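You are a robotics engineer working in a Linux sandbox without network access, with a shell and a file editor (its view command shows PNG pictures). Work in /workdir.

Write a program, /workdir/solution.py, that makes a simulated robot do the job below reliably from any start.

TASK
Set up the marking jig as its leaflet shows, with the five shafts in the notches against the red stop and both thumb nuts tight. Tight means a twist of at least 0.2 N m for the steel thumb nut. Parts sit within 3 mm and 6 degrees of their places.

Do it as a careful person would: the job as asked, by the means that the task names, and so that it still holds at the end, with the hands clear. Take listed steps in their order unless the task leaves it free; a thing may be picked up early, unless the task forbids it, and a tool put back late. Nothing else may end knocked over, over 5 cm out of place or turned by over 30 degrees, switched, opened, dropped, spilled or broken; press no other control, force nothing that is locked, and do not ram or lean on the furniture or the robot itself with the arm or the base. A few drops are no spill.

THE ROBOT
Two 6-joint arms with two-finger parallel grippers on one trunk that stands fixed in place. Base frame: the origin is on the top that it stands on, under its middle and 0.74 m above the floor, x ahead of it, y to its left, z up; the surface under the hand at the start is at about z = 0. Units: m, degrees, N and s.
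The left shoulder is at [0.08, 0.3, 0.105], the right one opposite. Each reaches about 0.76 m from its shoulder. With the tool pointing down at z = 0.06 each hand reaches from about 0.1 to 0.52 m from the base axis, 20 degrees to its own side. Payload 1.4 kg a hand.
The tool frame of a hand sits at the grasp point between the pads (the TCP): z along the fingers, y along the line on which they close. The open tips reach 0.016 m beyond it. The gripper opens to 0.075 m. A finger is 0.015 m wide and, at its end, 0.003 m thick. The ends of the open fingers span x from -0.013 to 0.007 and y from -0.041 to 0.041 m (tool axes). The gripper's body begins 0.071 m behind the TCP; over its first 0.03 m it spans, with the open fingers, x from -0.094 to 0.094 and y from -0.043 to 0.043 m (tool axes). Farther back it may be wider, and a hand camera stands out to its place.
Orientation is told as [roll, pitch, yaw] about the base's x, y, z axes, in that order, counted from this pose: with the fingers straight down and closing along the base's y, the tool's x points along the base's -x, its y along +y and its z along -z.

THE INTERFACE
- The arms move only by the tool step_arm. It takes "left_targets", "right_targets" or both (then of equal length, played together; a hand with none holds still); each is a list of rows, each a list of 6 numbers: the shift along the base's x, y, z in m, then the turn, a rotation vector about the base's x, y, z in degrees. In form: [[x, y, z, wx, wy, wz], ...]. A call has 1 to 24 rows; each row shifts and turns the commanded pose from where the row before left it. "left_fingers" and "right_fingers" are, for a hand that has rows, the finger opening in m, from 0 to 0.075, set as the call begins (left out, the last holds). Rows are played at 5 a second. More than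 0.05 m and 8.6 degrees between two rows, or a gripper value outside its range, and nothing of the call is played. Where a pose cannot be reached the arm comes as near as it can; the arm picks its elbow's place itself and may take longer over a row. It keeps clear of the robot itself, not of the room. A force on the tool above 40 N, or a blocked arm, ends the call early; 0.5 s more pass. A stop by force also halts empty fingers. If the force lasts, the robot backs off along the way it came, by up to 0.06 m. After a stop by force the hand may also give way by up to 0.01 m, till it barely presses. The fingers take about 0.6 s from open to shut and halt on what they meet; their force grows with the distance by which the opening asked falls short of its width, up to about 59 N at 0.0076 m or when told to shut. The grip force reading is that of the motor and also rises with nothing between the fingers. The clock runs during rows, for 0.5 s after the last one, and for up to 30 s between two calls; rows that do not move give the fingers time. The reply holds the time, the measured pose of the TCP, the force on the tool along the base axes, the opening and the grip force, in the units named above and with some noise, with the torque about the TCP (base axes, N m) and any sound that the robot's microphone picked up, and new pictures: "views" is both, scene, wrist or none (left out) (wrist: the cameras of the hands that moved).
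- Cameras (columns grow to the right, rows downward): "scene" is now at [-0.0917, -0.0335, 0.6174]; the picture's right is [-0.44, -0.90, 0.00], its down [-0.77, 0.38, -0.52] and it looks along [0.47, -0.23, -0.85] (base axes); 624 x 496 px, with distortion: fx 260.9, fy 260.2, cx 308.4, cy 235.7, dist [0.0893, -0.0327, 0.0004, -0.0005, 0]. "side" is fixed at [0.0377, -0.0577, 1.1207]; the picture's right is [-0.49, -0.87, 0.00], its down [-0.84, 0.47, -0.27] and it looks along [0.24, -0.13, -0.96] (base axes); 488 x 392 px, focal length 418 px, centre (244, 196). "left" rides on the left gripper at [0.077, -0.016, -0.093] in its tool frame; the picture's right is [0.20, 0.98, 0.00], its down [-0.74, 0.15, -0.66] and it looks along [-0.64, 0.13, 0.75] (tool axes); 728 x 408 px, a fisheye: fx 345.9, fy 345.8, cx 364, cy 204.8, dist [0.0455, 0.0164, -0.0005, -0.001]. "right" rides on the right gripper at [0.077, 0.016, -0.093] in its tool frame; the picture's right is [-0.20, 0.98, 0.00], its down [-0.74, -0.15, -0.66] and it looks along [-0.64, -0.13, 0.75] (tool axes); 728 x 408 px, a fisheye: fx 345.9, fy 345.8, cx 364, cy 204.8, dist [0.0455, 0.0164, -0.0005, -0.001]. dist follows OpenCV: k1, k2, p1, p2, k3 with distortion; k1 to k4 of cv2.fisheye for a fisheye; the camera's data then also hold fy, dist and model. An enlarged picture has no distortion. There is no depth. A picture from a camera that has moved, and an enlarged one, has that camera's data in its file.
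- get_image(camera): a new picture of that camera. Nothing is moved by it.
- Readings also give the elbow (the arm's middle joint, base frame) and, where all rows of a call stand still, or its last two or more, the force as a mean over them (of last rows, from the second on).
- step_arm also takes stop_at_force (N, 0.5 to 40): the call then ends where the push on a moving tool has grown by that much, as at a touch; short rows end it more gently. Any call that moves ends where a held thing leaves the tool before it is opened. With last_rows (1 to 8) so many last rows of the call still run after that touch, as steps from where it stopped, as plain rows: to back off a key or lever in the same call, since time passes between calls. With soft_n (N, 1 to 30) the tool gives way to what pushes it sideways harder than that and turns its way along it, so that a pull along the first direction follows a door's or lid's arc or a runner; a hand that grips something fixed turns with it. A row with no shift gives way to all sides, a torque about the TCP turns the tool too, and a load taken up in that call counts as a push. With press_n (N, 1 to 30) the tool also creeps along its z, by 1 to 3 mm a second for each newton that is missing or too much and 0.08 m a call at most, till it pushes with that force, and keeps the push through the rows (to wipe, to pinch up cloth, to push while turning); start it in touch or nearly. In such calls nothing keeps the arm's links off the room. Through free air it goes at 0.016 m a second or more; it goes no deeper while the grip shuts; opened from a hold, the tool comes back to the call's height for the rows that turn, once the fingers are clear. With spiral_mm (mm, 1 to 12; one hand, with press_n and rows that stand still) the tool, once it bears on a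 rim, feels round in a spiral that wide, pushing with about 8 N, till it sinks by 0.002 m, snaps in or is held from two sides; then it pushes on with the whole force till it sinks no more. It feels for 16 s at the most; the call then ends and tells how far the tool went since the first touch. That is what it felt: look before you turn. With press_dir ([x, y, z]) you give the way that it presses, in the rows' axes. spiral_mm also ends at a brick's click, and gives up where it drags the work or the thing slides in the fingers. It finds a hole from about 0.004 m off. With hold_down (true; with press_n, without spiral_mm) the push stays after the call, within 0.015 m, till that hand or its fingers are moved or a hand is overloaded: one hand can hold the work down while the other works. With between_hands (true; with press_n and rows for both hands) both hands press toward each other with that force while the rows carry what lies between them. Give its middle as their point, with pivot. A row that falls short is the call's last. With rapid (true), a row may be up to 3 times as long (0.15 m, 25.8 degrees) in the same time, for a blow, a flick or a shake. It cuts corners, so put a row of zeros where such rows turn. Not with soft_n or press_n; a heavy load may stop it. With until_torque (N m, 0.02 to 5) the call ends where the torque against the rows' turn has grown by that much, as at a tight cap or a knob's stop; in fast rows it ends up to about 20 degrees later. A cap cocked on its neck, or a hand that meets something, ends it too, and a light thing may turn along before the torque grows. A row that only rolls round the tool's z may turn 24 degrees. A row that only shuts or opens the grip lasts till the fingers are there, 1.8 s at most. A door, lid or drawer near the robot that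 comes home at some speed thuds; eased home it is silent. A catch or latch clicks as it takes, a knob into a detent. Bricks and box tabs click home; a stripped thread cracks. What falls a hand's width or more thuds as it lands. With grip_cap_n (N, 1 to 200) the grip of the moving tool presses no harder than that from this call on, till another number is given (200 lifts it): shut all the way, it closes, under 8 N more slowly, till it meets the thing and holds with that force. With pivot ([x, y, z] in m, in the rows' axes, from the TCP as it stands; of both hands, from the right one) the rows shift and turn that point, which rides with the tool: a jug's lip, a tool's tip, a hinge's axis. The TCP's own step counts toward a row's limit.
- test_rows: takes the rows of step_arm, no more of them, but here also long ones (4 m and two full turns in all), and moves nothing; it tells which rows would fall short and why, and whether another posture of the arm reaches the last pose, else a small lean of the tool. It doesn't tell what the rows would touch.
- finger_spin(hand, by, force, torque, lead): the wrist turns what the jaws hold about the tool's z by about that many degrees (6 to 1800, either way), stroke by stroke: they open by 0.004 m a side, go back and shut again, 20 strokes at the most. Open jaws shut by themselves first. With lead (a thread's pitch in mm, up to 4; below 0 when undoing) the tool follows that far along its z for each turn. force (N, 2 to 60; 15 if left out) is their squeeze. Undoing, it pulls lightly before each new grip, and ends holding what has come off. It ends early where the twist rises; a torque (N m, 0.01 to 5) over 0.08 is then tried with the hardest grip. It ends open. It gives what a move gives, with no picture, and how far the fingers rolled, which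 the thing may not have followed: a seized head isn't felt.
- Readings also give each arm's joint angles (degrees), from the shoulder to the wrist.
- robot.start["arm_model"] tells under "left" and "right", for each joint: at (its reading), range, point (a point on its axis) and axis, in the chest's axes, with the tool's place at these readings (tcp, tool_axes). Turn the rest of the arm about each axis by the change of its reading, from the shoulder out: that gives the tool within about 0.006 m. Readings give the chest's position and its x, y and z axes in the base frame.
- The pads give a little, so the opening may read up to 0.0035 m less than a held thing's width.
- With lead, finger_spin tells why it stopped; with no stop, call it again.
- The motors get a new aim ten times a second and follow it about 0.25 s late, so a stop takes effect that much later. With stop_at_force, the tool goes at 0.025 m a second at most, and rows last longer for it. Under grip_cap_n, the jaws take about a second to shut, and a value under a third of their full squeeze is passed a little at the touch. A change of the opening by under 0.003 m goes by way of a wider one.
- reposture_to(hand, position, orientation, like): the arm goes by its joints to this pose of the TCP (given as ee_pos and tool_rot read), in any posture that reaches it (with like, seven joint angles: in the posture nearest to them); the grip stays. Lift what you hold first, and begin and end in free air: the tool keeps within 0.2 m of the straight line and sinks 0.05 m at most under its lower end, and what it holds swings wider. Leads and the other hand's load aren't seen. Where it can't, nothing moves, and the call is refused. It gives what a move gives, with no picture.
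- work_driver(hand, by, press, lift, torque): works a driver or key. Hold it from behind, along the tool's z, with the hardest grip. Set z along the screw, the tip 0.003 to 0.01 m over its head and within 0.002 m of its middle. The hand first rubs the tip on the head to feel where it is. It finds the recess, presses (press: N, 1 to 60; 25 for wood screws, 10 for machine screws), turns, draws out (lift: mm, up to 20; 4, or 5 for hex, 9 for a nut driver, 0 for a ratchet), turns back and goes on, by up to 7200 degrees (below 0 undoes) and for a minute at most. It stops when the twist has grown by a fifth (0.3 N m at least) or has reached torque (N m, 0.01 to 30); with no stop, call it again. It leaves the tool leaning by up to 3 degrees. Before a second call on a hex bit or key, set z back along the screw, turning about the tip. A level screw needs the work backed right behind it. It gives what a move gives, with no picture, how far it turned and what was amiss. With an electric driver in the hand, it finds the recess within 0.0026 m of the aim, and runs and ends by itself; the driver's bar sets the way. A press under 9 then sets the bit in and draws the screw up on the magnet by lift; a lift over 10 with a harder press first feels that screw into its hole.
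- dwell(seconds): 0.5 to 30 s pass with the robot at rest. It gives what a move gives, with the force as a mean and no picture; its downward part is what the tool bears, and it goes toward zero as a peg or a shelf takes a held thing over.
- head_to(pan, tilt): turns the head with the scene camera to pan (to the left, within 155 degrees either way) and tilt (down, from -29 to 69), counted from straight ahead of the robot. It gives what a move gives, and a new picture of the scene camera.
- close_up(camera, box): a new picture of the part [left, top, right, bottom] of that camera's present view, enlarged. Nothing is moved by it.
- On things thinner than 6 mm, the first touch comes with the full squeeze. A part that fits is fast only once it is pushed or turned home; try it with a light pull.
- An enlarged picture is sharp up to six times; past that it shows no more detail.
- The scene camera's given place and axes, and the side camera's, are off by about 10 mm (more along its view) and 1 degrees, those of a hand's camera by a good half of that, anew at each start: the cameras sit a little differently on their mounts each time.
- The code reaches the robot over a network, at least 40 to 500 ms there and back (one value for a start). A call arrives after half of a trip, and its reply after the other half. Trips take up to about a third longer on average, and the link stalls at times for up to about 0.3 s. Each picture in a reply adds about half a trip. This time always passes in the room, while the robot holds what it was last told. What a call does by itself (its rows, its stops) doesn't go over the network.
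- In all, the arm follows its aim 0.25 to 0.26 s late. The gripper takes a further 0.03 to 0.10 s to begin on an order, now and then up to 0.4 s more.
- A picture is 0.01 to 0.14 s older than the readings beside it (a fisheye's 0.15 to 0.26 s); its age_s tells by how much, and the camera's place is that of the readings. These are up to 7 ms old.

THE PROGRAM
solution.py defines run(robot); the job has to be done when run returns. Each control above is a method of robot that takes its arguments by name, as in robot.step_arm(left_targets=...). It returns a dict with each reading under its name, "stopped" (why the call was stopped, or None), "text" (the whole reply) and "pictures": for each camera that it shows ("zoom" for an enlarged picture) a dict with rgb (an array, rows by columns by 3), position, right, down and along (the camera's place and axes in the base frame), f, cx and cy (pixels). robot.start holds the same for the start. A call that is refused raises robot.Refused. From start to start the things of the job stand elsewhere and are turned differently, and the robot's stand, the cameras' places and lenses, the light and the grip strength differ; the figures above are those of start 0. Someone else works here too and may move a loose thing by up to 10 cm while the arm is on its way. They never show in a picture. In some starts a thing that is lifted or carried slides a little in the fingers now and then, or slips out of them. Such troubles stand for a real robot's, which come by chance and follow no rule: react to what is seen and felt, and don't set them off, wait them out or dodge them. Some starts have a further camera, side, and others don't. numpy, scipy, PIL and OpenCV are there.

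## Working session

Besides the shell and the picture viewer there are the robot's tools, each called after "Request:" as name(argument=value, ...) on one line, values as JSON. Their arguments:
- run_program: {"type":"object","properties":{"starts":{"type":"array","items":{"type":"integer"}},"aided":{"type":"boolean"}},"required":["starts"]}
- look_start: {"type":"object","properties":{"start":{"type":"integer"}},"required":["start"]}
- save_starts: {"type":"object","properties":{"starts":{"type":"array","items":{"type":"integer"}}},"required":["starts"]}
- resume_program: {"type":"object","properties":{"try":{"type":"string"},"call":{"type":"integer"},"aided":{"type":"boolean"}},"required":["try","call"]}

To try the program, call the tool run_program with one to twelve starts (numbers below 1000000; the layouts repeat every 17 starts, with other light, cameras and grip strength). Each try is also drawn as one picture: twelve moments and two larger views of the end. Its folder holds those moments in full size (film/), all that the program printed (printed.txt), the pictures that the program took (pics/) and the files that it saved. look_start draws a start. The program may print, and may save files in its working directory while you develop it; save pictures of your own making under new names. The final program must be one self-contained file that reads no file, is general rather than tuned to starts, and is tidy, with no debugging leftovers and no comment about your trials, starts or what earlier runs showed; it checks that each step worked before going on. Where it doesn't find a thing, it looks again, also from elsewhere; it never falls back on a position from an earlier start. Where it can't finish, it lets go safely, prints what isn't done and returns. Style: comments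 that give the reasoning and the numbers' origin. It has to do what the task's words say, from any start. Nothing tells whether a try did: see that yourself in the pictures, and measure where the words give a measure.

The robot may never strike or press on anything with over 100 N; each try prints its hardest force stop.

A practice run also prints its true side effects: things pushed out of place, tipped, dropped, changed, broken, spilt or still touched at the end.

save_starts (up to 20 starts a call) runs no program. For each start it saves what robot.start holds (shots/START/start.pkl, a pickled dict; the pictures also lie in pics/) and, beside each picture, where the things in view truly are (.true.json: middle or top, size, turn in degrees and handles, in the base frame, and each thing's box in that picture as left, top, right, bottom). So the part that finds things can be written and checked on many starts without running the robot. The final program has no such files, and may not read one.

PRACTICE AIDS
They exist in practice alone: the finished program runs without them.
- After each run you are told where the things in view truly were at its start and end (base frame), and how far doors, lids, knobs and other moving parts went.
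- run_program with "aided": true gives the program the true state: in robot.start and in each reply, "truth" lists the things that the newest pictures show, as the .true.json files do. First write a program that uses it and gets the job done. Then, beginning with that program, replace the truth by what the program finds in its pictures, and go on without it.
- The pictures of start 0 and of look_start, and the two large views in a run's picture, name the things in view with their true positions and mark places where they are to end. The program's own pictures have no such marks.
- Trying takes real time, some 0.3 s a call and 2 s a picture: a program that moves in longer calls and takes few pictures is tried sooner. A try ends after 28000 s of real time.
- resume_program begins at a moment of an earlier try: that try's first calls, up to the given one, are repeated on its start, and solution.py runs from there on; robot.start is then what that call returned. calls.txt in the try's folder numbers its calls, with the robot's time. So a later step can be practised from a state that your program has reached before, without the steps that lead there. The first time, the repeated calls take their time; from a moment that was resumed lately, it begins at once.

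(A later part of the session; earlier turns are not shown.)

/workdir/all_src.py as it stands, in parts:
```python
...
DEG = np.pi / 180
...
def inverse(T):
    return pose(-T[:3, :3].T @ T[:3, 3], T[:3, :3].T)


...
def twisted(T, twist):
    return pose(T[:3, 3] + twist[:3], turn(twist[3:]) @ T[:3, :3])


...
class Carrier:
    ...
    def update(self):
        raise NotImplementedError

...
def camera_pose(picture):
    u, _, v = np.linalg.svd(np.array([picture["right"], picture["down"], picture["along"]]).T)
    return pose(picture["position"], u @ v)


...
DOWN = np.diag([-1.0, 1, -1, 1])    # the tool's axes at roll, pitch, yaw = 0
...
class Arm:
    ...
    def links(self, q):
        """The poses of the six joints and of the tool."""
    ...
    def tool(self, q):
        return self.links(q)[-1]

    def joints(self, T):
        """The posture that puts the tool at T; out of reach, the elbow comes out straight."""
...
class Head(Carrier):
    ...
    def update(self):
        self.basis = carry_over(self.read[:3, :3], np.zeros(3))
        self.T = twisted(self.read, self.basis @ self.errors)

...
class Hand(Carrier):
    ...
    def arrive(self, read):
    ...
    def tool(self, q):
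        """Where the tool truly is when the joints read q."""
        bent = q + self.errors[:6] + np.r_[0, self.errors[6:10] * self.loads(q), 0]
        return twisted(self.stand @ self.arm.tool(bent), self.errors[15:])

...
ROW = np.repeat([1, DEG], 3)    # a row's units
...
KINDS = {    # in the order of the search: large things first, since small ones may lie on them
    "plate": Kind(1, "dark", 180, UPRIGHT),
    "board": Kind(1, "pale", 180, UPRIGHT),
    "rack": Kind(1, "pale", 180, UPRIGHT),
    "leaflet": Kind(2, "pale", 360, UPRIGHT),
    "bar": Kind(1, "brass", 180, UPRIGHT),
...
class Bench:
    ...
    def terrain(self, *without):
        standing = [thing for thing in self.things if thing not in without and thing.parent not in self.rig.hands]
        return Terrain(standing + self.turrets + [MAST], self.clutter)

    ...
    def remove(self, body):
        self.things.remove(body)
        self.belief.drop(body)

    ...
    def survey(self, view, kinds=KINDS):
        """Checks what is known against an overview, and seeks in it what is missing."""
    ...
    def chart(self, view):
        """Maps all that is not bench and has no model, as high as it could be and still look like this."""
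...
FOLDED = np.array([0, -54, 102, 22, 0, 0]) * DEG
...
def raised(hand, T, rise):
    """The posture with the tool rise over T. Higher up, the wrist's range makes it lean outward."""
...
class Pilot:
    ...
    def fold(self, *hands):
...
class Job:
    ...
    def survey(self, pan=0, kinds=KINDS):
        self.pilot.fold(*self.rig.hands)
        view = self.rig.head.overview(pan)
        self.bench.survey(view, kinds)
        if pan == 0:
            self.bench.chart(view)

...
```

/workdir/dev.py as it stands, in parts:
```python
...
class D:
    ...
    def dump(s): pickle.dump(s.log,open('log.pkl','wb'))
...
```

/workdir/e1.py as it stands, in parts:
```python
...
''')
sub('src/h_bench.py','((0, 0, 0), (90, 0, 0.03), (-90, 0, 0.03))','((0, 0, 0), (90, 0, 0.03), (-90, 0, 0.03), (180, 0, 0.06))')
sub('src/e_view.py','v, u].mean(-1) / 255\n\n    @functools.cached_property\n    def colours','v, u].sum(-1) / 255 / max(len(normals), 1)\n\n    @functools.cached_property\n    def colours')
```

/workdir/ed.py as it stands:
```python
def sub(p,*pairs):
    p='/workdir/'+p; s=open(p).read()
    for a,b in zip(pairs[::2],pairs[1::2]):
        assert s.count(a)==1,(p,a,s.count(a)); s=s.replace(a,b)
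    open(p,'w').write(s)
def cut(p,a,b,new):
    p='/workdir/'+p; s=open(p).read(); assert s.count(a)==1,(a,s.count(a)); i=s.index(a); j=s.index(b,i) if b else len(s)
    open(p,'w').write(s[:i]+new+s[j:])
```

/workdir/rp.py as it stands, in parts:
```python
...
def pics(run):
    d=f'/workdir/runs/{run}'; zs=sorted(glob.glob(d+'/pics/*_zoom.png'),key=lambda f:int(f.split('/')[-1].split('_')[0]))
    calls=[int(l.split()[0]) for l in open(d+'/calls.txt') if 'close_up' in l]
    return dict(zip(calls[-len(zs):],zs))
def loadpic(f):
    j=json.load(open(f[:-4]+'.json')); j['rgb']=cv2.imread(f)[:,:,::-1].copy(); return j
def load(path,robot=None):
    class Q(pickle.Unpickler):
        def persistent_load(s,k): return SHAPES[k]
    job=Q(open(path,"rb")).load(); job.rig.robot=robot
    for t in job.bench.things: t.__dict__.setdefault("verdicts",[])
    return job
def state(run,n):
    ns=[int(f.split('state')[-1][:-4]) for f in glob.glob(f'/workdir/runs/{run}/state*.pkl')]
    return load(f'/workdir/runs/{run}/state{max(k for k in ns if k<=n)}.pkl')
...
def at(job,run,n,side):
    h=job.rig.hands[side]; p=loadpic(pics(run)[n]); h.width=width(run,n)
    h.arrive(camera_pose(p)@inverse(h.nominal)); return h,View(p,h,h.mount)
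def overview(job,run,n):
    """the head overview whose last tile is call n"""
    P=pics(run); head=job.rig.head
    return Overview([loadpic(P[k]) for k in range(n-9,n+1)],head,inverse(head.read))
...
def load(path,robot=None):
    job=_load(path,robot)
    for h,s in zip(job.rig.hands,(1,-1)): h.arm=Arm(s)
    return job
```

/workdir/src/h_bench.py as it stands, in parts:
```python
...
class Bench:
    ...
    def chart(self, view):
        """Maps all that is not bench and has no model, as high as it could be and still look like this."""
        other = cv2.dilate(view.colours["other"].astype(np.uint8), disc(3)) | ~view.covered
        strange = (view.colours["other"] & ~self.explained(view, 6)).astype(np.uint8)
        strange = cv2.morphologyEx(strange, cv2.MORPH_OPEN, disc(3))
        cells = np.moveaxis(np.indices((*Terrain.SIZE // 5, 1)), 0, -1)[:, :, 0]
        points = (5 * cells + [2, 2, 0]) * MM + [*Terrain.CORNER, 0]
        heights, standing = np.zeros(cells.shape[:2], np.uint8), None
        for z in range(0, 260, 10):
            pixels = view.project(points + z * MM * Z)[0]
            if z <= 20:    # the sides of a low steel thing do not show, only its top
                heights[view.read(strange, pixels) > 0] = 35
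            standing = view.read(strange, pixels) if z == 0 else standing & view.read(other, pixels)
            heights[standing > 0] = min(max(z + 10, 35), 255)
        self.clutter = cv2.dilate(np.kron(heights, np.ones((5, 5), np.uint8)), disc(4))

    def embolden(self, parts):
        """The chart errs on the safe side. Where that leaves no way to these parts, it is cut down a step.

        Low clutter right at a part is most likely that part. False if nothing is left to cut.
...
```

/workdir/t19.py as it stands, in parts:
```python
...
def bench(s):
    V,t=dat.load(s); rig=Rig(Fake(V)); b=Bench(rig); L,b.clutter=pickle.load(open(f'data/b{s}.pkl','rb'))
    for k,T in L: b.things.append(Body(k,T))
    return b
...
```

View /workdir/runs/034_start88/film/09_854s.png

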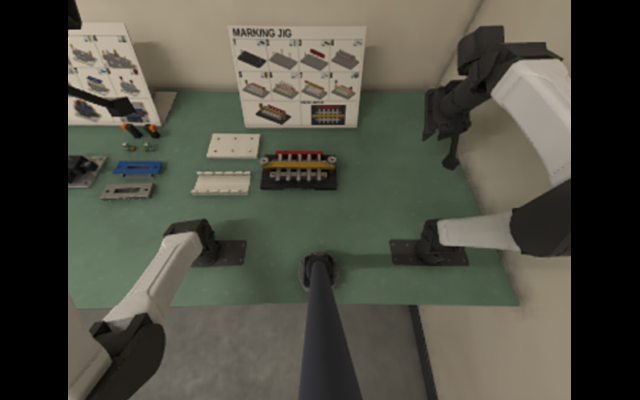

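```bash
cd /workdir; ls runs/024_start71 | grep state | tail -3; cat > t69.py <<'E'
from rp import *
np.set_printoptions(suppress=True,linewidth=200)
job=state('024_start71',900); b=job.bench
h=job.rig.hands[1]
p=loadpic(pics('034_start88')[575]); h.held=None; h.width=0.036
h.arrive(camera_pose(p)@inverse(h.nominal)); print('q',np.round(h.q/DEG),np.round(h.T[:3,3]*1e3))
h.arrive(h.arm.tool(raised(h,h.T,0.035)))
rows=[]
class R: pass
job.rig.play=lambda r,*a,**k: rows.extend(r[h])
orig=h.rows
def spy(path,*a):
    print(np.round(np.array(path)/DEG)); return orig(path,*a)
h.rows=spy
try: job.pilot.fold(h)
except Exception as e: print(e)
T=h.arm.tool(h.q)
for i,r in enumerate(rows):
    T=twisted(T,np.array(r)*ROW); q=h.arm.joints(T); L=h.arm.links(q)
    print(i+1,np.round(q/DEG),'elbow',np.round(L[2][:3,3]*1e3),'wrist',np.round(L[3][:3,3]*1e3),'tcp',np.round(T[:3,3]*1e3))
m=b.terrain().maps[0]
cv2.imwrite('v/m1.png',cv2.resize(cv2.applyColorMap(m[::-1,::-1].copy(),cv2.COLORMAP_JET),None,fx=.6,fy=.6))
for x in (0,0.1,0.2,0.3,0.4,0.5):
    row=m[int((x+0.25)*1000)]; w=np.flatnonzero(row[:900]==255); print(x,(w.max()-950) if len(w) else None)
E
OMP_NUM_THREADS=1 python3 t69.py
```

```text
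state64.pkl
state69.pkl
state93.pkl
q [52. 20. 91. 66.  3. 79.] [310. -38.  77.]
[[ 52.  20.  84.  74.   3.  79.]
 [ 52. -20. 110.  60.   0.  79.]
 [  0. -20. 110.  60.   0.   0.]
 [  0. -54. 102.  22.   0.   0.]]
'NoneType' object has no attribute 'start'
1 [52. 20. 84. 74.  3. 79.] elbow [ 126. -215.  354.] wrist [281. -15. 356.] tcp [310. -33. 113.]
2 [52.  9. 91. 70.  2. 79.] elbow [  98. -251.  366.] wrist [253. -52. 383.] tcp [302. -47. 143.]
3 [52. -1. 97. 67.  2. 79.] elbow [  70. -287.  369.] wrist [224. -89. 401.] tcp [293. -64. 167.]
4 [ 52. -11. 104.  63.   1.  79.] elbow [  43. -322.  365.] wrist [ 195. -127.  411.] tcp [282. -81. 187.]
5 [ 52. -20. 110.  60.   0.  79.] elbow [  16. -357.  352.] wrist [ 166. -164.  413.] tcp [ 271. -100.  202.]
6 [ 49. -20. 110.  60.   0.  75.] elbow [  13. -354.  352.] wrist [ 173. -169.  413.] tcp [ 278. -113.  200.]
7 [ 46. -20. 110.  60.   0.  71.] elbow [  10. -352.  352.] wrist [ 179. -175.  413.] tcp [ 285. -125.  199.]
8 [ 44. -20. 110.  60.   0.  67.] elbow [   8. -350.  352.] wrist [ 185. -181.  413.] tcp [ 290. -136.  197.]
9 [ 41. -20. 110.  60.   0.  63.] elbow [   6. -347.  352.] wrist [ 191. -187.  413.] tcp [ 295. -148.  196.]
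10 [ 38. -20. 110.  60.   0.  58.] elbow [   3. -344.  352.] wrist [ 196. -193.  413.] tcp [ 299. -160.  194.]
11 [ 35. -20. 110.  60.  -0.  54.] elbow [   1. -342.  352.] wrist [ 201. -200.  413.] tcp [ 303. -171.  193.]
12 [ 33. -20. 110.  60.  -0.  50.] elbow [  -1. -339.  352.] wrist [ 206. -207.  413.] tcp [ 306. -183.  192.]
13 [ 30. -20. 110.  60.  -0.  46.] elbow [  -2. -336.  352.] wrist [ 210. -214.  413.] tcp [ 308. -194.  191.]
14 [ 27. -20. 110.  60.  -0.  42.] elbow [  -4. -333.  352.] wrist [ 214. -221.  413.] tcp [ 310. -205.  189.]
15 [ 24. -20. 110.  60.  -0.  37.] elbow [  -5. -330.  353.] wrist [ 217. -228.  413.] tcp [ 312. -215.  188.]
16 [ 22. -20. 110.  60.  -0.  33.] elbow [  -7. -327.  353.] wrist [ 221. -236.  413.] tcp [ 313. -225.  187.]
17 [ 19. -20. 110.  60.  -0.  29.] elbow [  -8. -323.  353.] wrist [ 224. -244.  413.] tcp [ 314. -236.  187.]
18 [ 16. -20. 110.  60.  -0.  25.] elbow [  -9. -320.  353.] wrist [ 226. -252.  413.] tcp [ 315. -245.  186.]
19 [ 14. -20. 110.  60.  -0.  21.] elbow [ -10. -317.  353.] wrist [ 228. -259.  413.] tcp [ 316. -255.  185.]
20 [ 11. -20. 110.  60.  -0.  16.] elbow [ -10. -313.  353.] wrist [ 230. -268.  413.] tcp [ 316. -264.  185.]
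21 [  8. -20. 110.  60.  -0.  12.] elbow [ -11. -310.  353.] wrist [ 232. -276.  413.] tcp [ 316. -274.  184.]
22 [  5. -20. 110.  60.  -0.   8.] elbow [ -11. -307.  353.] wrist [ 233. -284.  413.] tcp [ 317. -283.  184.]
23 [  3. -20. 110.  60.  -0.   4.] elbow [ -11. -303.  353.] wrist [ 233. -292.  413.] tcp [ 317. -292.  184.]
24 [ -0. -20. 110.  60.  -0.  -0.] elbow [ -11. -300.  353.] wrist [ 233. -300.  413.] tcp [ 317. -301.  184.]
25 [ -0. -23. 109.  57.  -0.  -0.] elbow [ -23. -300.  348.] wrist [ 217. -300.  425.] tcp [ 327. -301.  207.]
26 [ -0. -26. 108.  53.  -0.  -0.] elbow [ -35. -300.  342.] wrist [ 200. -300.  434.] tcp [ 335. -301.  230.]
27 [ -0. -29. 108.  50.  -0.  -0.] elbow [ -47. -300.  337.] wrist [ 182. -300.  442.] tcp [ 340. -301.  256.]
28 [ -0. -32. 107.  47.  -0.  -0.] elbow [ -58. -300.  330.] wrist [ 164. -300.  449.] tcp [ 343. -301.  282.]
29 [ -0. -34. 106.  44.  -0.  -0.] elbow [ -69. -300.  323.] wrist [ 146. -300.  455.] tcp [ 342. -301.  310.]
30 [ -0. -37. 106.  41.  -0.  -0.] elbow [ -80. -300.  315.] wrist [ 127. -300.  461.] tcp [ 339. -301.  339.]
31 [ -0. -40. 105.  38.  -0.  -0.] elbow [ -90. -300.  307.] wrist [ 107. -300.  465.] tcp [ 332. -301.  369.]
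32 [ -0. -43. 104.  34.  -0.  -0.] elbow [ -99. -300.  299.] wrist [  88. -300.  468.] tcp [ 322. -301.  399.]
33 [ -0. -46. 104.  31.  -0.  -0.] elbow [-109. -299.  290.] wrist [  68. -300.  470.] tcp [ 308. -301.  428.]
34 [ -0. -48. 103.  28.  -0.  -0.] elbow [-118. -299.  280.] wrist [  47. -300.  471.] tcp [ 291. -301.  458.]
35 [ -0. -51. 102.  25.  -0.  -0.] elbow [-126. -299.  270.] wrist [  27. -300.  470.] tcp [ 271. -301.  486.]
36 [ -1. -54. 102.  22.   0.  -0.] elbow [-134. -298.  260.] wrist [   7. -299.  469.] tcp [ 247. -301.  512.]
0 -557
0.1 -487
0.2 -477
0.3 -477
0.4 -477
0.5 -477
```

View /workdir/v/m1.png

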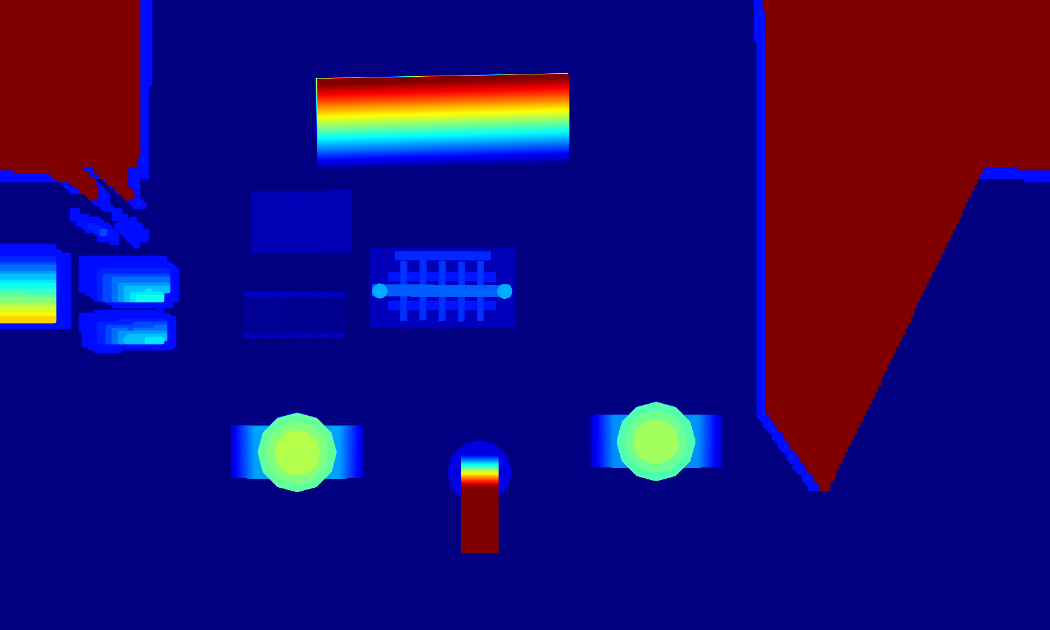

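```bash
cd /workdir; ls runs/034_start88/pics | sed -n 1,40p | tr '\n' ' '; cat > t70.py <<'E'
from rp import *
import sys
np.set_printoptions(suppress=True,linewidth=200)
run='034_start88'
job=state('024_start71',20); b=job.bench
for t in list(b.things): b.remove(t)
head=job.rig.head
f=sorted(glob.glob(f'runs/{run}/pics/0[0-9][1-9]_scene.json')+glob.glob(f'runs/{run}/pics/0[1-9]0_scene.json'))[0]; print(f)
head.read=camera_pose(json.load(open(f))); head.update()
for h in job.rig.hands: h.arrive(h.arm.tool(FOLDED))
v=overview(job,run,20); b.survey(v); b.chart(v)
for t in b.things: print(t.kind,np.round(t.at*1e3))
m=b.terrain().maps[0]
cv2.imwrite('v/m1.png',cv2.resize(cv2.applyColorMap(m[::-1,::-1].copy(),cv2.COLORMAP_JET),None,fx=.6,fy=.6))
pickle.dump(b.clutter,open('v/clutter88.pkl','wb'))
E
OMP_NUM_THREADS=1 python3 t70.py
```

```text
000_left.json 000_left.png 000_right.json 000_right.png 000_scene.json 000_scene.png 000_side.json 000_side.png 004_zoom.json 004_zoom.png 006_zoom.json 006_zoom.png 008_zoom.json 008_zoom.png 011_zoom.json 011_zoom.png 012_scene.json 012_scene.png 013_zoom.json 013_zoom.png 014_zoom.json 014_zoom.png 015_zoom.json 015_zoom.png 016_zoom.json 016_zoom.png 017_zoom.json 017_zoom.png 018_zoom.json 018_zoom.png 019_zoom.json 019_zoom.png 020_zoom.json 020_zoom.png 021_zoom.json 021_zoom.png 022_zoom.json 022_zoom.png 026_zoom.json 026_zoom.png runs/034_start88/pics/012_scene.json
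plate [313.  64.  -0.]
board [423. 288.   0.]
rack [273. 302.  -1.]
bar [437. -11.   6.]
stop [ 367. -214.   14.]
rail [ -70. -296.   11.]
rail [ 193. -202.   11.]
shaft [193.  72.   6.]
shaft [227. 302.  16.]
shaft [337. 342.   6.]
shaft [274. 271.  18.]
shaft [274. 334.  19.]
sleeve [486. 421.  15.]
sleeve [322. 215.  15.]
nut [378. 249.  23.]
nut [478. 186.  12.]
dowel [395. 346.  21.]
dowel [449. 346.  21.]
```

View /workdir/v/m1.png

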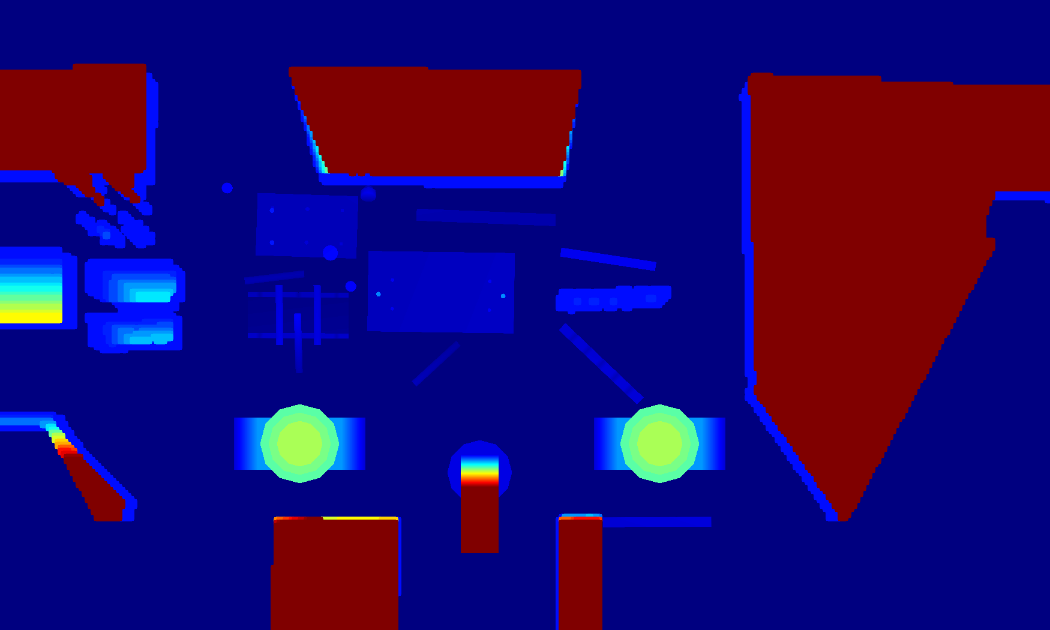

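```bash
cd /workdir; grep -n "class Overview" -A95 src/e_view.py
```

```text
214:class Overview(View):
215-    """Pictures from one place, redrawn as that of one camera that looks straight down.
216-
217-    In it a thing looks much the same wherever it lies, so it can be sought by sliding a
218-    drawing of it about. The pictures' given poses become mounts through into.
219-    """
220-    PIXEL = 0.7 * MM
221-    AREA = np.array([[-0.07, -0.88], [0.70, 0.72]])    # all that the hands can reach
222-
223-    def __init__(self, pictures, carrier, into):
224-        cameras = [carrier.T @ into @ camera_pose(picture) for picture in pictures]
225-        eye = cameras[0][:3, 3]
226-        down, f = pose(eye, np.array([-Y, -X, -Z]).T), eye[2] / self.PIXEL
227-        low, high = self.AREA.clip(eye[:2] - 1.5 * eye[2], eye[:2] + 1.5 * eye[2])
228-        size, centre = ((high - low)[::-1] / self.PIXEL).astype(int), (high - eye[:2])[::-1] / self.PIXEL
229-        rgb, weights = np.zeros((*size[::-1], 3), np.uint8), np.zeros(size[::-1], np.float32)
230-        for picture, camera in zip(pictures, cameras):
231-            lenses = [np.array([[k, 0, u], [0, k, v], [0, 0, 1]]) for k, u, v in
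232-                      ((picture["f"], picture["cx"] - 0.5, picture["cy"] - 0.5), (f, *centre))]
233-            warp = lenses[0] @ camera[:3, :3].T @ down[:3, :3] @ np.linalg.inv(lenses[1])
234-            # A picture weighs the more, the farther from its rim or from the black beyond the lens.
235-            lit = np.pad(cv2.blur(picture["rgb"], (3, 3)).max(2)[1:-1, 1:-1] > 1, 1).astype(np.uint8)
236-            tent = (cv2.distanceTransform(lit, cv2.DIST_L2, 3) - 3).clip(1e-3, 60)
237-            drawn, weight = (cv2.warpPerspective(layer, warp, size.tolist(), borderMode=cv2.BORDER_REPLICATE,
238-                                                 flags=cv2.INTER_LINEAR | cv2.WARP_INVERSE_MAP)
239-                             for layer in (np.ascontiguousarray(picture["rgb"], np.uint8), tent))
240-            rgb, weights = cv2.blendLinear(rgb, drawn, weights, weight), weights + weight
241-        self.covered = weights > 1
242-        super().__init__({"rgb": rgb, "f": f, "cx": centre[0] + 0.5, "cy": centre[1] + 0.5},
243-                         carrier, inverse(carrier.T) @ down)
244-
245-    def holds(self, pixels, rim=3):
246-        return super().holds(pixels, rim) & self.read(self.covered, pixels)
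247-
248-    def read(self, mask, pixels):
249-        u, v = self.cells(pixels)
250-        return mask[v, u]
251-
252-    def ground(self, pixels, height):
253-        """The points at this height that the pixels show."""
254-        rays = np.c_[(pixels - self.centre) / self.f, np.ones(len(pixels))] @ self.T[:3, :3].T
255-        return self.T[:3, 3] + rays * (height - self.T[2, 3]) / rays[:, 2:]
256-
257-    def shadow(self, solids):
258-        """The pixels that these bodies cover."""
259-        mask = np.zeros(self.covered.shape, np.uint8)
260-        for solid in solids:
261-            for corners in solid.shape.corners:
262-                pixels, depths = self.project(apply(solid.T, corners))
263-                if depths.min() > 0.01:
264-                    cv2.fillConvexPoly(mask, cv2.convexHull(np.rint(pixels).astype(np.int32)), 1)
265-        return mask
266-
267-    @functools.cached_property
268-    def unexplained(self):
269-        """The edge maps, less the edges that have been erased."""
270-        return self.edge_maps(4)
271-
272-    def erase(self, body, others):
273-        """Edges that are accounted for drop out of the further search."""
274-        _, pixels, normals, _ = self.samples(body.shape, body.T, others)
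275-        for pixel, direction in zip(pixels.astype(int).tolist(), self.direction(normals)):
276-            for k in (-1, 0, 1):
277-                cv2.circle(self.unexplained[(direction + k) % self.TURNS], pixel, 4, 0, -1)
278-
279-    def novelty(self, pixels, normals):
280-        """As score, on the edges that are not yet accounted for."""
281-        u, v = self.cells(pixels)
282-        return self.unexplained[self.direction(normals), v, u].sum(-1) / 255 / max(len(normals), 1)
283-
284-    @functools.cached_property
285-    def colours(self):
286-        """Masks by name. Set against the bench's own colour, they hold in any light."""
287-        tones = np.log(cv2.GaussianBlur(self.rgb.astype(np.float32), (0, 0), 1.2) + 4)
288-        tones[..., ::2] -= tones[..., 1:2]    # red and blue against green, which stands for the lightness
289-        some = tones[::5, ::5][self.covered[::5, ::5]]
290-        greenness = -some[:, 0] - 0.5 * some[:, 2]
291-        tones -= np.median(some[greenness > np.percentile(greenness, 65)], axis=0)
292-        warm, light, cold = tones.transpose(2, 0, 1)
293-        # So measured, the plate is (0.2, 0.1, -0.7), red (1.3, 0), brass (0.4, -0.8), steel (0.2, 0.1).
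294-        other = (np.hypot(warm, cold) > 0.13) & self.covered
295-        grey = other & (np.abs(warm - 0.25) < 0.3) & (cold > -0.3)
296-        # What is over 17 cm across is a wall or a leaflet.
297-        vast = cv2.morphologyEx(other.astype(np.uint8), cv2.MORPH_OPEN, np.ones((243, 243)))
298-        return {"other": other, "red": other & (warm > 0.8), "brass": other & (cold < -0.5) & (warm < 0.8),
299-                "dark": grey & (light < -0.3), "steel": grey & (light > -0.3), "pale": grey & (light > 0),
300-                "vast": vast}
```

```bash
cd /workdir; cat > t70.py <<'E'
from rp import *
import sys,time
np.set_printoptions(suppress=True,linewidth=200)
def fresh():
    class R: start={}
    for n,s in (('left',1),('right',-1)):
        T=Arm(s).tool(FOLDED)@DOWN
        R.start.update({n+'_tool_rot':Rotation.from_matrix(T[:3,:3]).as_euler('xyz',degrees=True),n+'_ee_pos':T[:3,3],n+'_grip_width':0.04})
    return Job(R)
def first(run):
    job=fresh(); head=job.rig.head
    f=sorted(glob.glob(f'runs/{run}/pics/0*_scene.json'))[1]
    n=int([l for l in open(f'runs/{run}/calls.txt') if 'head_to' in l][0].split()[0])
    head.read=camera_pose(json.load(open(f))); head.update()
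    v=overview(job,run,n+10); job.bench.survey(v); job.bench.chart(v)
    return job,v
if __name__=='__main__':
  for run in sys.argv[1:]:
    t0=time.time(); job,v=first(run); b=job.bench
    c=collections.Counter(t.kind for t in b.things)
    print(run,'missing',{k:KINDS[k].count-c[k] for k in KINDS if c[k]<KINDS[k].count},'behind',[(t.kind,np.round(t.at*1e3)) for t in b.things if t.at[0]<0.04],round(time.time()-t0))
    m=b.terrain().maps[0]
    cv2.imwrite(f'v/ch_{run}.png',cv2.resize(cv2.applyColorMap(m[::-1,::-1].copy(),cv2.COLORMAP_JET),None,fx=.28,fy=.28,interpolation=cv2.INTER_AREA))
E
export OMP_NUM_THREADS=1; (python3 t70.py 034_start{85,86,87,88,89} > v/a.txt &  python3 t70.py 034_start{90,91,92,93,94} > v/b.txt; wait); cat v/a.txt v/b.txt
cat > mont.py <<'E'
import cv2,sys,numpy as np
cols=int(sys.argv[1]); ims=[cv2.imread(f) for f in sys.argv[2:]]
for im,f in zip(ims,sys.argv[2:]): cv2.putText(im,f.split('/')[-1][:-4],(4,16),0,.5,(255,255,255),1)
while len(ims)%cols: ims.append(ims[0]*0)
cv2.imwrite('v/m1.png',np.vstack([np.hstack(ims[i:i+cols]) for i in range(0,len(ims),cols)]))
E
python3 mont.py 3 v/ch_034*.png
```

```text
034_start85 missing {} behind [] 66
034_start86 missing {'leaflet': 1} behind [] 65
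034_start87 missing {} behind [] 73
034_start88 missing {'leaflet': 1} behind [] 69
034_start89 missing {'leaflet': 1} behind [] 74
034_start90 missing {} behind [] 53
034_start91 missing {} behind [] 62
034_start92 missing {} behind [] 60
034_start93 missing {} behind [] 67
034_start94 missing {'leaflet': 1} behind [] 65
```

View /workdir/v/m1.png

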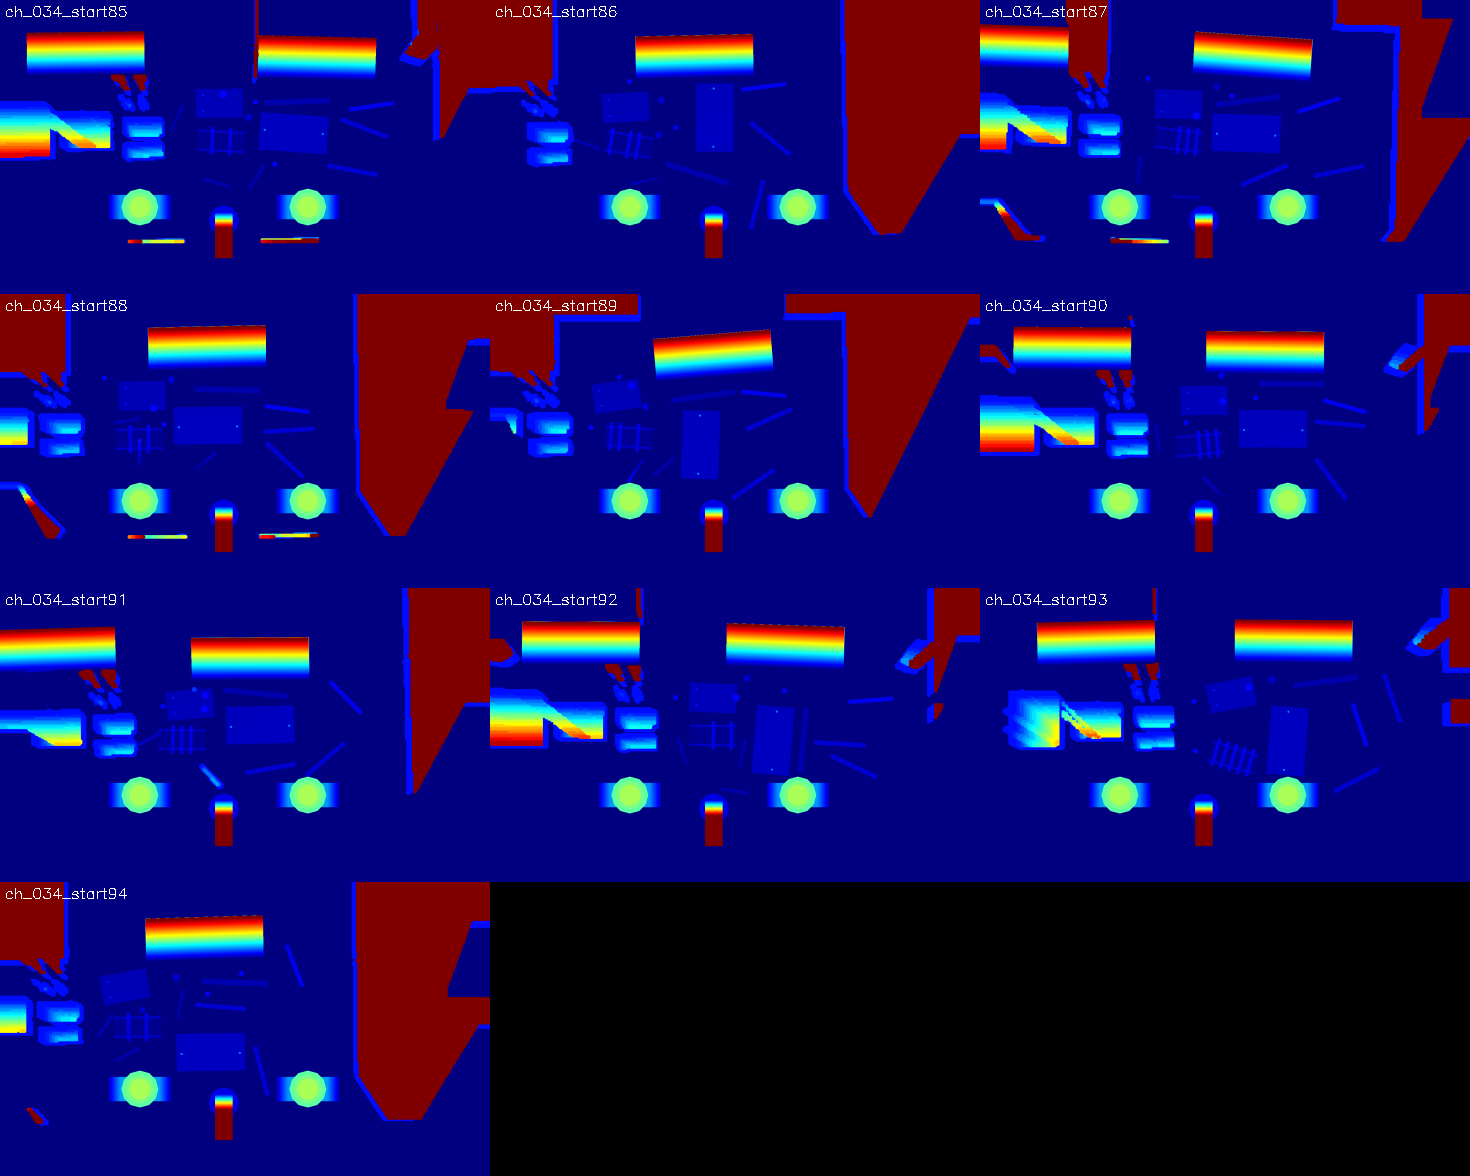

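```bash
cd /workdir; python3 - <<'E'
from ed import *
sub('src/h_bench.py','''            heights[standing > 0] = min(max(z + 10, 35), 255)
''','''            heights[standing > 0] = min(max(z + 10, 35), 255)
        # Behind the arms, where the elbows swing, the head sees little but floor. A side wall goes on there.
        heights[points[..., 0] < 0] = 0
        rear = np.searchsorted(points[:, 0, 0], 0.15)
        heights[:rear, heights[rear] == 255] = 255
''')
E
cat > t71.py <<'E'
from rp import *
import sys
ims=[]
for a in sys.argv[1:]:
    run,ks=a.split(':'); P=pics(run); keys=sorted(P)
    for k in ks.split(','):
        n=keys[int(k)]; im=cv2.imread(P[n]); im=cv2.resize(im,(700,int(700*im.shape[0]/im.shape[1])),interpolation=cv2.INTER_AREA)
        cv2.putText(im,f'{run[-2:]}:{n}',(4,20),0,.7,(0,255,255),2); ims.append(im)
h=max(i.shape[0] for i in ims); ims=[np.pad(i,((0,h-i.shape[0]),(0,0),(0,0))) for i in ims]
while len(ims)%2: ims.append(ims[0]*0)
cv2.imwrite('v/m1.png',np.vstack([np.hstack(ims[i:i+2]) for i in range(0,len(ims),2)]))
E
python3 t71.py 034_start91:-1,-5 034_start88:-2 034_start94:-2
```

```text
(no output)
```

View /workdir/v/m1.png

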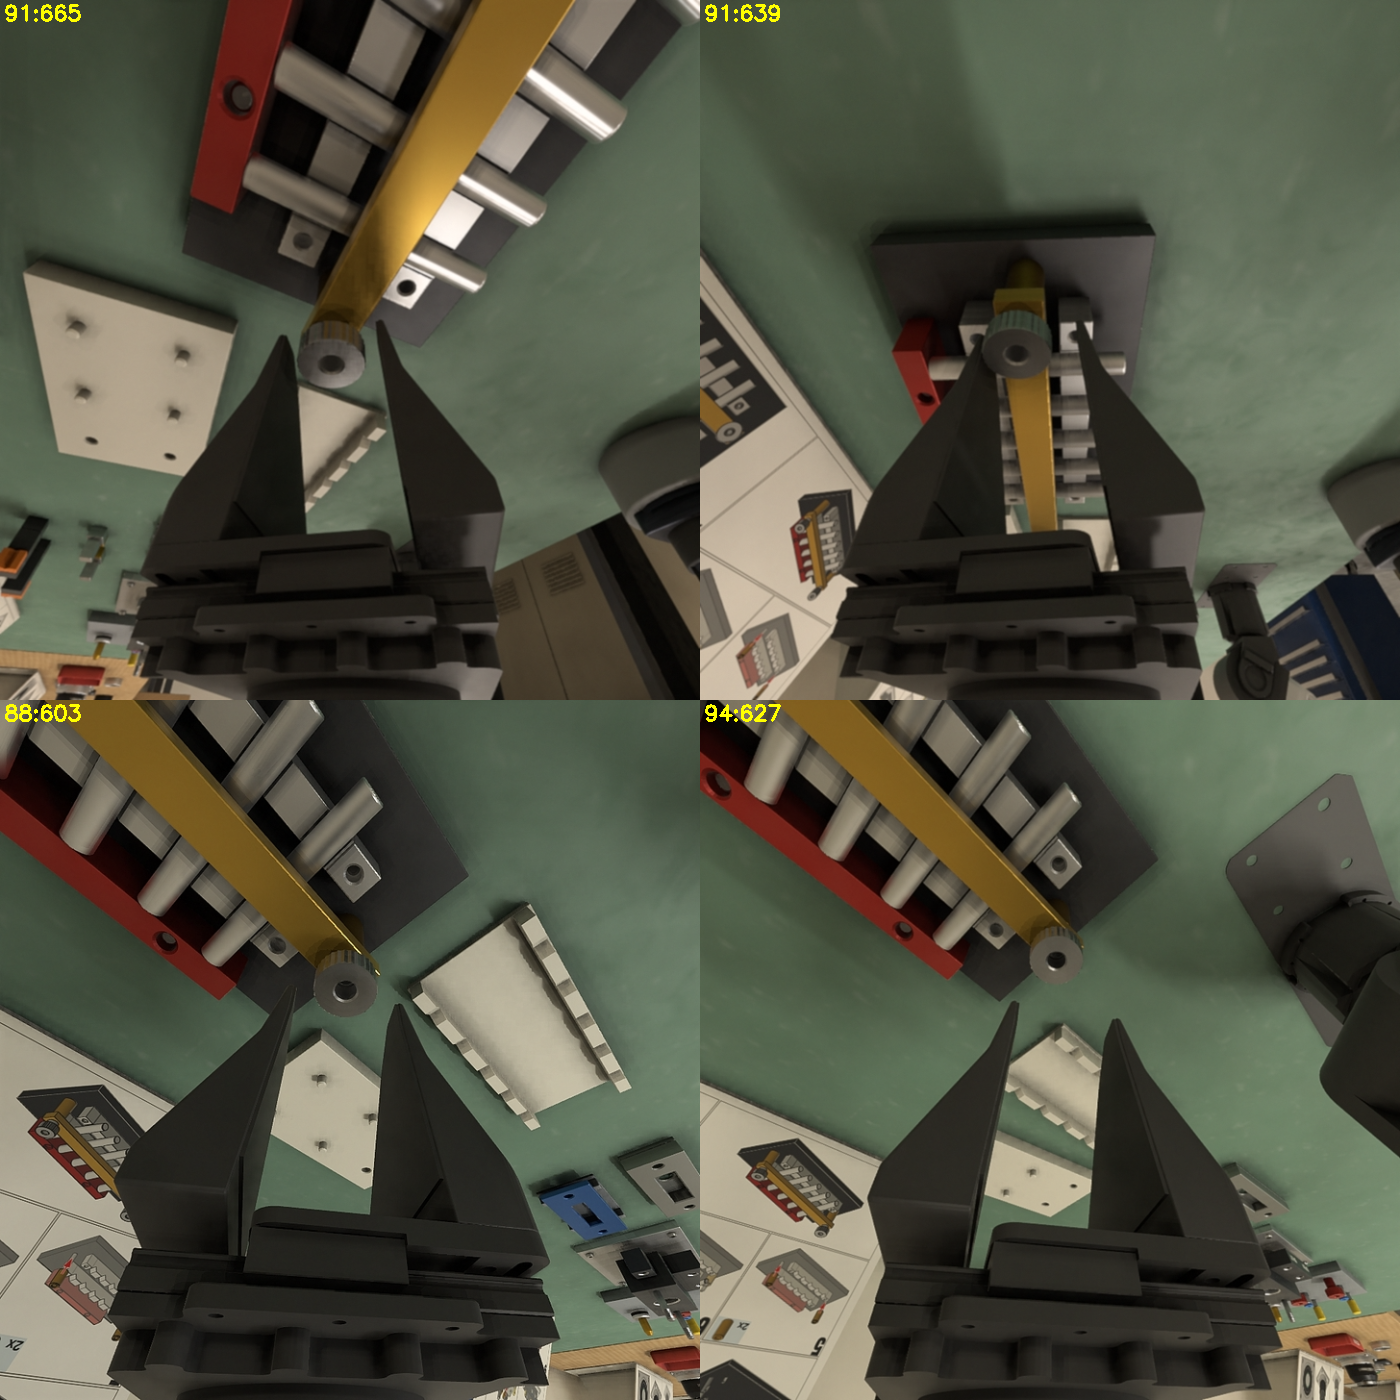

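```bash
cd /workdir; grep -H "STOPPED.*left the tool" runs/0[2-3]*/log.txt | cut -c1-220; cat dev_solution.py; cat devrun.py
```

```text
runs/020_start62/log.txt:[709 1527s]   . step_arm  r2[1.4 0.0 -0.2 0.1 -0.4 -6.0] ->[328.5 -20.7 79.5][0.3 -0.5 78.9] F[-1 1 -1] M[0.06 -0.03 0.01] w0.1 STOPPED stopped in row 2 (right hand): the held thing left the tool
runs/020_start62/log.txt:[742 1580s]   . step_arm  r2[0.4 0.1 -0.0 0.1 -0.3 -6.0] ->[336.6 -22.5 77.1][-1.0 -2.2 59.3] F[-0 -0 -1] M[0.06 -0.06 0.00] w0.0 STOPPED stopped in row 2 (right hand): the held thing left the to
runs/020_start65/log.txt:[354 564s]   . step_arm  r2[0.9 1.6 4.4 0.5 -0.5 -0.2] ->[172.8 -112.8 28.6][2.3 1.8 60.6] F[1 1 1] M[0.00 0.01 0.01] w0.2 STOPPED stopped in row 2 (right hand): the held thing left the tool; the
runs/024_start70/log.txt:[78 145s]   . step_arm  r24[-64.3 254.1 54.7 0.6 -0.1 160.2] ->[397.9 -218.8 88.9][0.2 -0.5 34.7] F[-2 -1 0] M[0.02 -0.06 0.02] w0.2 STOPPED stopped in row 19 (right hand): the held thing left th
runs/031_start70/log.txt:[246 380s]   . step_arm  r24[144.9 -189.4 48.5 31.0 19.7 -137.3] ->[179.7 -198.7 110.9][1.4 -3.0 96.5] F[3 2 2] M[0.07 0.01 0.04] w0.0 STOPPED stopped in row 7 (right hand): the held thing left t
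runs/032_start70/log.txt:[262 402s]   . step_arm  r24[-271.4 -129.0 92.5 18.6 -68.9 -32.6] ->[379.4 -461.0 207.9][8.9 -11.0 -65.1] F[5 -3 4] M[0.01 0.00 0.05] w0.1 STOPPED stopped in row 9 (right hand): the held thing le
import sys; sys.path.insert(0,'/workdir')
from devrun import *
Job.ATTEMPTS=8
def run(robot): main(robot)
import sys,os,time,pickle,traceback
sys.path.insert(0,'/workdir')
import lib
from lib import *
LOG=open('log.txt','w',buffering=1)
G={'n':0,'pic':0,'clock':0,'job':None,'view':None,'truth':None,'drawn':[],'t0':time.time(),'limit':5400}
def log(*a): print(f"[{G['n']} {G['clock']:.0f}s]",*a,file=LOG)
def fmt(v,p=1): return '['+' '.join(f'{x:.{p}f}' for x in np.ravel(v))+']'
class Spy:
    def __init__(s,robot): s._r=robot; s.start=robot.start; s.Refused=robot.Refused
    def __getattr__(s,name):
        f=getattr(s._r,name)
        def g(**k):
            if time.time()-G['t0']>G['limit']: raise RuntimeError('dev time limit')
            flush(); r=f(**k); G['n']+=1; G['clock']=r.get('clock',G['clock']) or G['clock']
            if r.get('truth'): G['truth']=r['truth']
            if name!='close_up':
                hs=[h for h in('left','right') if h+'_targets' in k or k.get('hand')==h]
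                t=name+' '+' '.join(f"{a}={b}" for a,b in k.items() if not a.endswith('targets'))
                for h in hs:
                    if h+'_targets' in k:
                        R=np.array(k[h+'_targets']); t+=f" {h[0]}{len(R)}{fmt(R.sum(0)*[1e3,1e3,1e3,1,1,1])}"
                    t+=f" ->{fmt(np.array(r[h+'_ee_pos'])*1e3)}{fmt(r[h+'_tool_rot'])} F{fmt(r[h+'_ft_force'],0)} M{fmt(r[h+'_ft_torque'],2)} w{r[h+'_grip_width']*1e3:.1f}"
                if r.get('stopped'): t+=' STOPPED '+str(r['stopped'])
                extra=[l for l in r.get('text','').split('\n') if l.strip() and not l.startswith(('left','right','clock','chest','head pan'))]
                log('  .',t,' | '.join(extra)[:400])
            return r
        return g
def wrap(cls,name,before=None,after=None):
    f=getattr(cls,name)
    def g(self,*a,**k):
        if before: before(self,*a,**k)
        r=f(self,*a,**k)
        if after: after(r,self,*a,**k)
        return r
    setattr(cls,name,g)
_sight=Bench.sight
def sight(self,view,body,*a,**k):
    T=body.T; L=inverse(view.carrier.T)@T; d=np.sqrt(np.diag(self.belief.between(body,view.carrier)))*U
    seen=_sight(self,view,body,*a,**k); G['view']=view; G['drawn'].append((body,Body(body.kind,seen.T),view.carrier.T@L@inverse(T)))
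    G['drawn'][-1][1].T=view.carrier.T@L@inverse(T)@seen.T
    if type(view) is View or seen.support<.6: log(f"    see {body.kind}{'*' if isinstance(body.parent,Hand) else ''} s{seen.support:.2f} n{seen.count} z{seen.surprise:.1f} off{fmt(twist_to(T,seen.T)*U)} sd{fmt(d)}>{fmt(np.sqrt(np.diag(seen.doubt))*U)}")
    return seen
Bench.sight=sight
_view=Hand.view
def flush():
    v=G['view']; job=G['job']
    if v is not None and type(v) is View and job:
        bodies={b:(b if b in job.bench.things else s) for b,s,_ in G['drawn']}
        im=draw(v,list(bodies.values()),job.bench.but(*bodies)); cv2.imwrite(f"k{G['n']:04d}.jpg",im,[1,88])
        hand=v.carrier; t=f"  look tool{fmt(hand.T[:3,3]*1e3)}"
        if hand.held: t+=f" held{fmt(hand.held.local[:3,3]*1e3)} z{fmt(hand.held.local[:3,2],2)}"
        log(t+truth_text(job,hand.held or G['drawn'][-1][0]))
    G['view']=None; G['drawn']=[]
def truth_text(job,part):
    if part is None or not job.bench.all('plate'): return ''
    job.plate=job.bench.plate
    rel=inverse(job.plate.T)@part.T; t=f" {part.kind}@plate{fmt(rel[:3,3]*1e3)} x{fmt(rel[:3,0],3)} z{fmt(rel[:3,2],3)}"
    tr=G['truth'] or []; P=[x for x in tr if x['name']=='jig plate']; C=[x for x in tr if KIND.get(x['name'])==part.kind]
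    if P: G['plate']=P[0]
    if C and 'plate' in G:
        c=min(C,key=lambda x:np.linalg.norm(np.array(x['centre'])-part.at)); Tp=truth_body(G['plate']).T
        if Tp[:3,0]@job.plate.T[:3,0]<0: Tp=Tp@turned(2,np.pi)
        t+=f" TRUE{fmt(apply(inverse(Tp),np.array(c['centre']))*1e3)} tilt{c['tilt']}"
    return t
def save(job,tag):
    r=job.rig.robot; job.rig.robot=None
    class P(pickle.Pickler):
        def persistent_id(s,o):
            if isinstance(o,Shape): return [k for k,v in SHAPES.items() if v is o][0]
    with open(f"state{G['n']}.pkl",'wb') as f: P(f).dump(job)
    job.rig.robot=r; log('SAVED',tag)
def load(path,robot):
    class Q(pickle.Unpickler):
        def persistent_load(s,k): return SHAPES[k]
    job=Q(open(path,"rb")).load(); job.rig.hands[0].arm,job.rig.hands[1].arm=Arm(1),Arm(-1); job.rig.robot=robot; G['job']=job; G['n']=int(path.split('state')[-1][:-4]); return job
def tiltof(T): return round(np.degrees(np.arccos(np.clip(-T[2,2],-1,1))))
def on_leg(job,leg,*a):
    save(job,'leg'); log(f"LEG {leg.part.kind} {leg.hand.name} cost{leg.cost:.1f} last={leg.topple is None} from{fmt(leg.part.at*1e3,0)} tilt{tiltof(leg.part.T@leg.grip)} to{fmt(leg.goal[:3,3]*1e3,0)} tilt{tiltof(leg.goal@leg.grip)} grip{fmt(leg.grip[:3,3]*1e3,0)} cpu{time.process_time():.0f}")
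wrap(Job,'carry_out',on_leg)
wrap(Job,'tighten',lambda job,*a:save(job,'tighten'))
wrap(Job,'recover',lambda job,*a:save(job,'recover'))
wrap(Job,'wring',None,lambda r,*a:log(f'WRING {r:.2f}'))
wrap(Job,'sits',None,lambda r,job,part,seat:log(f'SITS {r} {misfit(part,job.bench.plate.T@seat.T)*1e3:.1f}') if misfit(part,job.bench.plate.T@seat.T)<.01 else 0)
for n in ('pick','insert','lay','set_down','let_go','survey','seek','unload','recover','tighten','start_nut','confirm'):
    if hasattr(Job,n): wrap(Job,n,(lambda n:lambda *a,**k:log(n.upper()))(n))
def on_chart(r,b,view):
    rgb=view.rgb; view.rgb=rgb.clip(0,255).astype('u1'); im=draw(view,b.things,b.but(*b.things)); view.rgb=rgb
    cv2.imwrite(f"s{G['n']:04d}.jpg",im,[1,85]); log('THINGS',' '.join(f"{t.kind}{fmt(t.at*1e3,0)}" for t in b.things))
wrap(Bench,'chart',None,on_chart)
wrap(Hand,'calibrate',None,lambda r,h:log('CAL',h.name,r,fmt(twist_to(h.nominal,h.mount)*U)))
def dbg(what,*a):
    if what=='orient': log(f"    orient share{a[0]} fit{a[1]:.2f} s{a[2].support:.2f} n{a[2].count} z{a[2].surprise:.1f} off{fmt(a[3]*U)} {','.join(t.kind[:2] for t in a[4])}")
    elif what=='identify': log('    identify',' '.join(f"{m:.2f}({o:.2f})@{np.degrees(np.arccos(T[2,2].clip(-1,1))):.0f}" for m,T,o in sorted(a[0],key=lambda x:-x[0])[:7]))
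    elif what=='found':
        if G.get('lastkind')!=a[0]: G['k']=0
        G['lastkind']=a[0]; G['k']+=1
        if G['k']<=KINDS[a[0]].count+1: log(f"    cand {a[0]} {a[1]:.2f} s{a[2].support:.2f} {fmt(a[2].T[:3,3]*1e3,0)} z{fmt(a[2].T[:3,2],2)}")
lib.DEBUG=dbg
_init=Trouble.__init__
def tinit(s,*a): log('TROUBLE',*a); Exception.__init__(s,*a)
Trouble.__init__=tinit

def main(robot,state=None):
    job=load(state,Spy(robot)) if state else Job(Spy(robot)); G['job']=job
    try:
        if state and any(t.seat and t.kind=='bar' for t in job.bench.things):
            if job.fill(SEATS): job.tight.remove(SEATS[-2]); job.fill(SEATS)
        else: job.work()
        job.finish(); flush()
        save(job,'end'); print('undone',[s.kind for s in job.undone()])
    except Exception:
        log(traceback.format_exc()); print(traceback.format_exc()[-600:])

import fcntl,ctypes
_survey=Job.survey
def survey(self,*a,**k):
    self.pilot.fold(*self.rig.hands)
    with open(f'/tmp/survey{os.getpid()%5}.lock','w') as f:
        try: return _survey(self,*a,**k)
        finally:
            flush(); ctypes.CDLL('libc.so.6').malloc_trim(0)
Job.survey=survey
```

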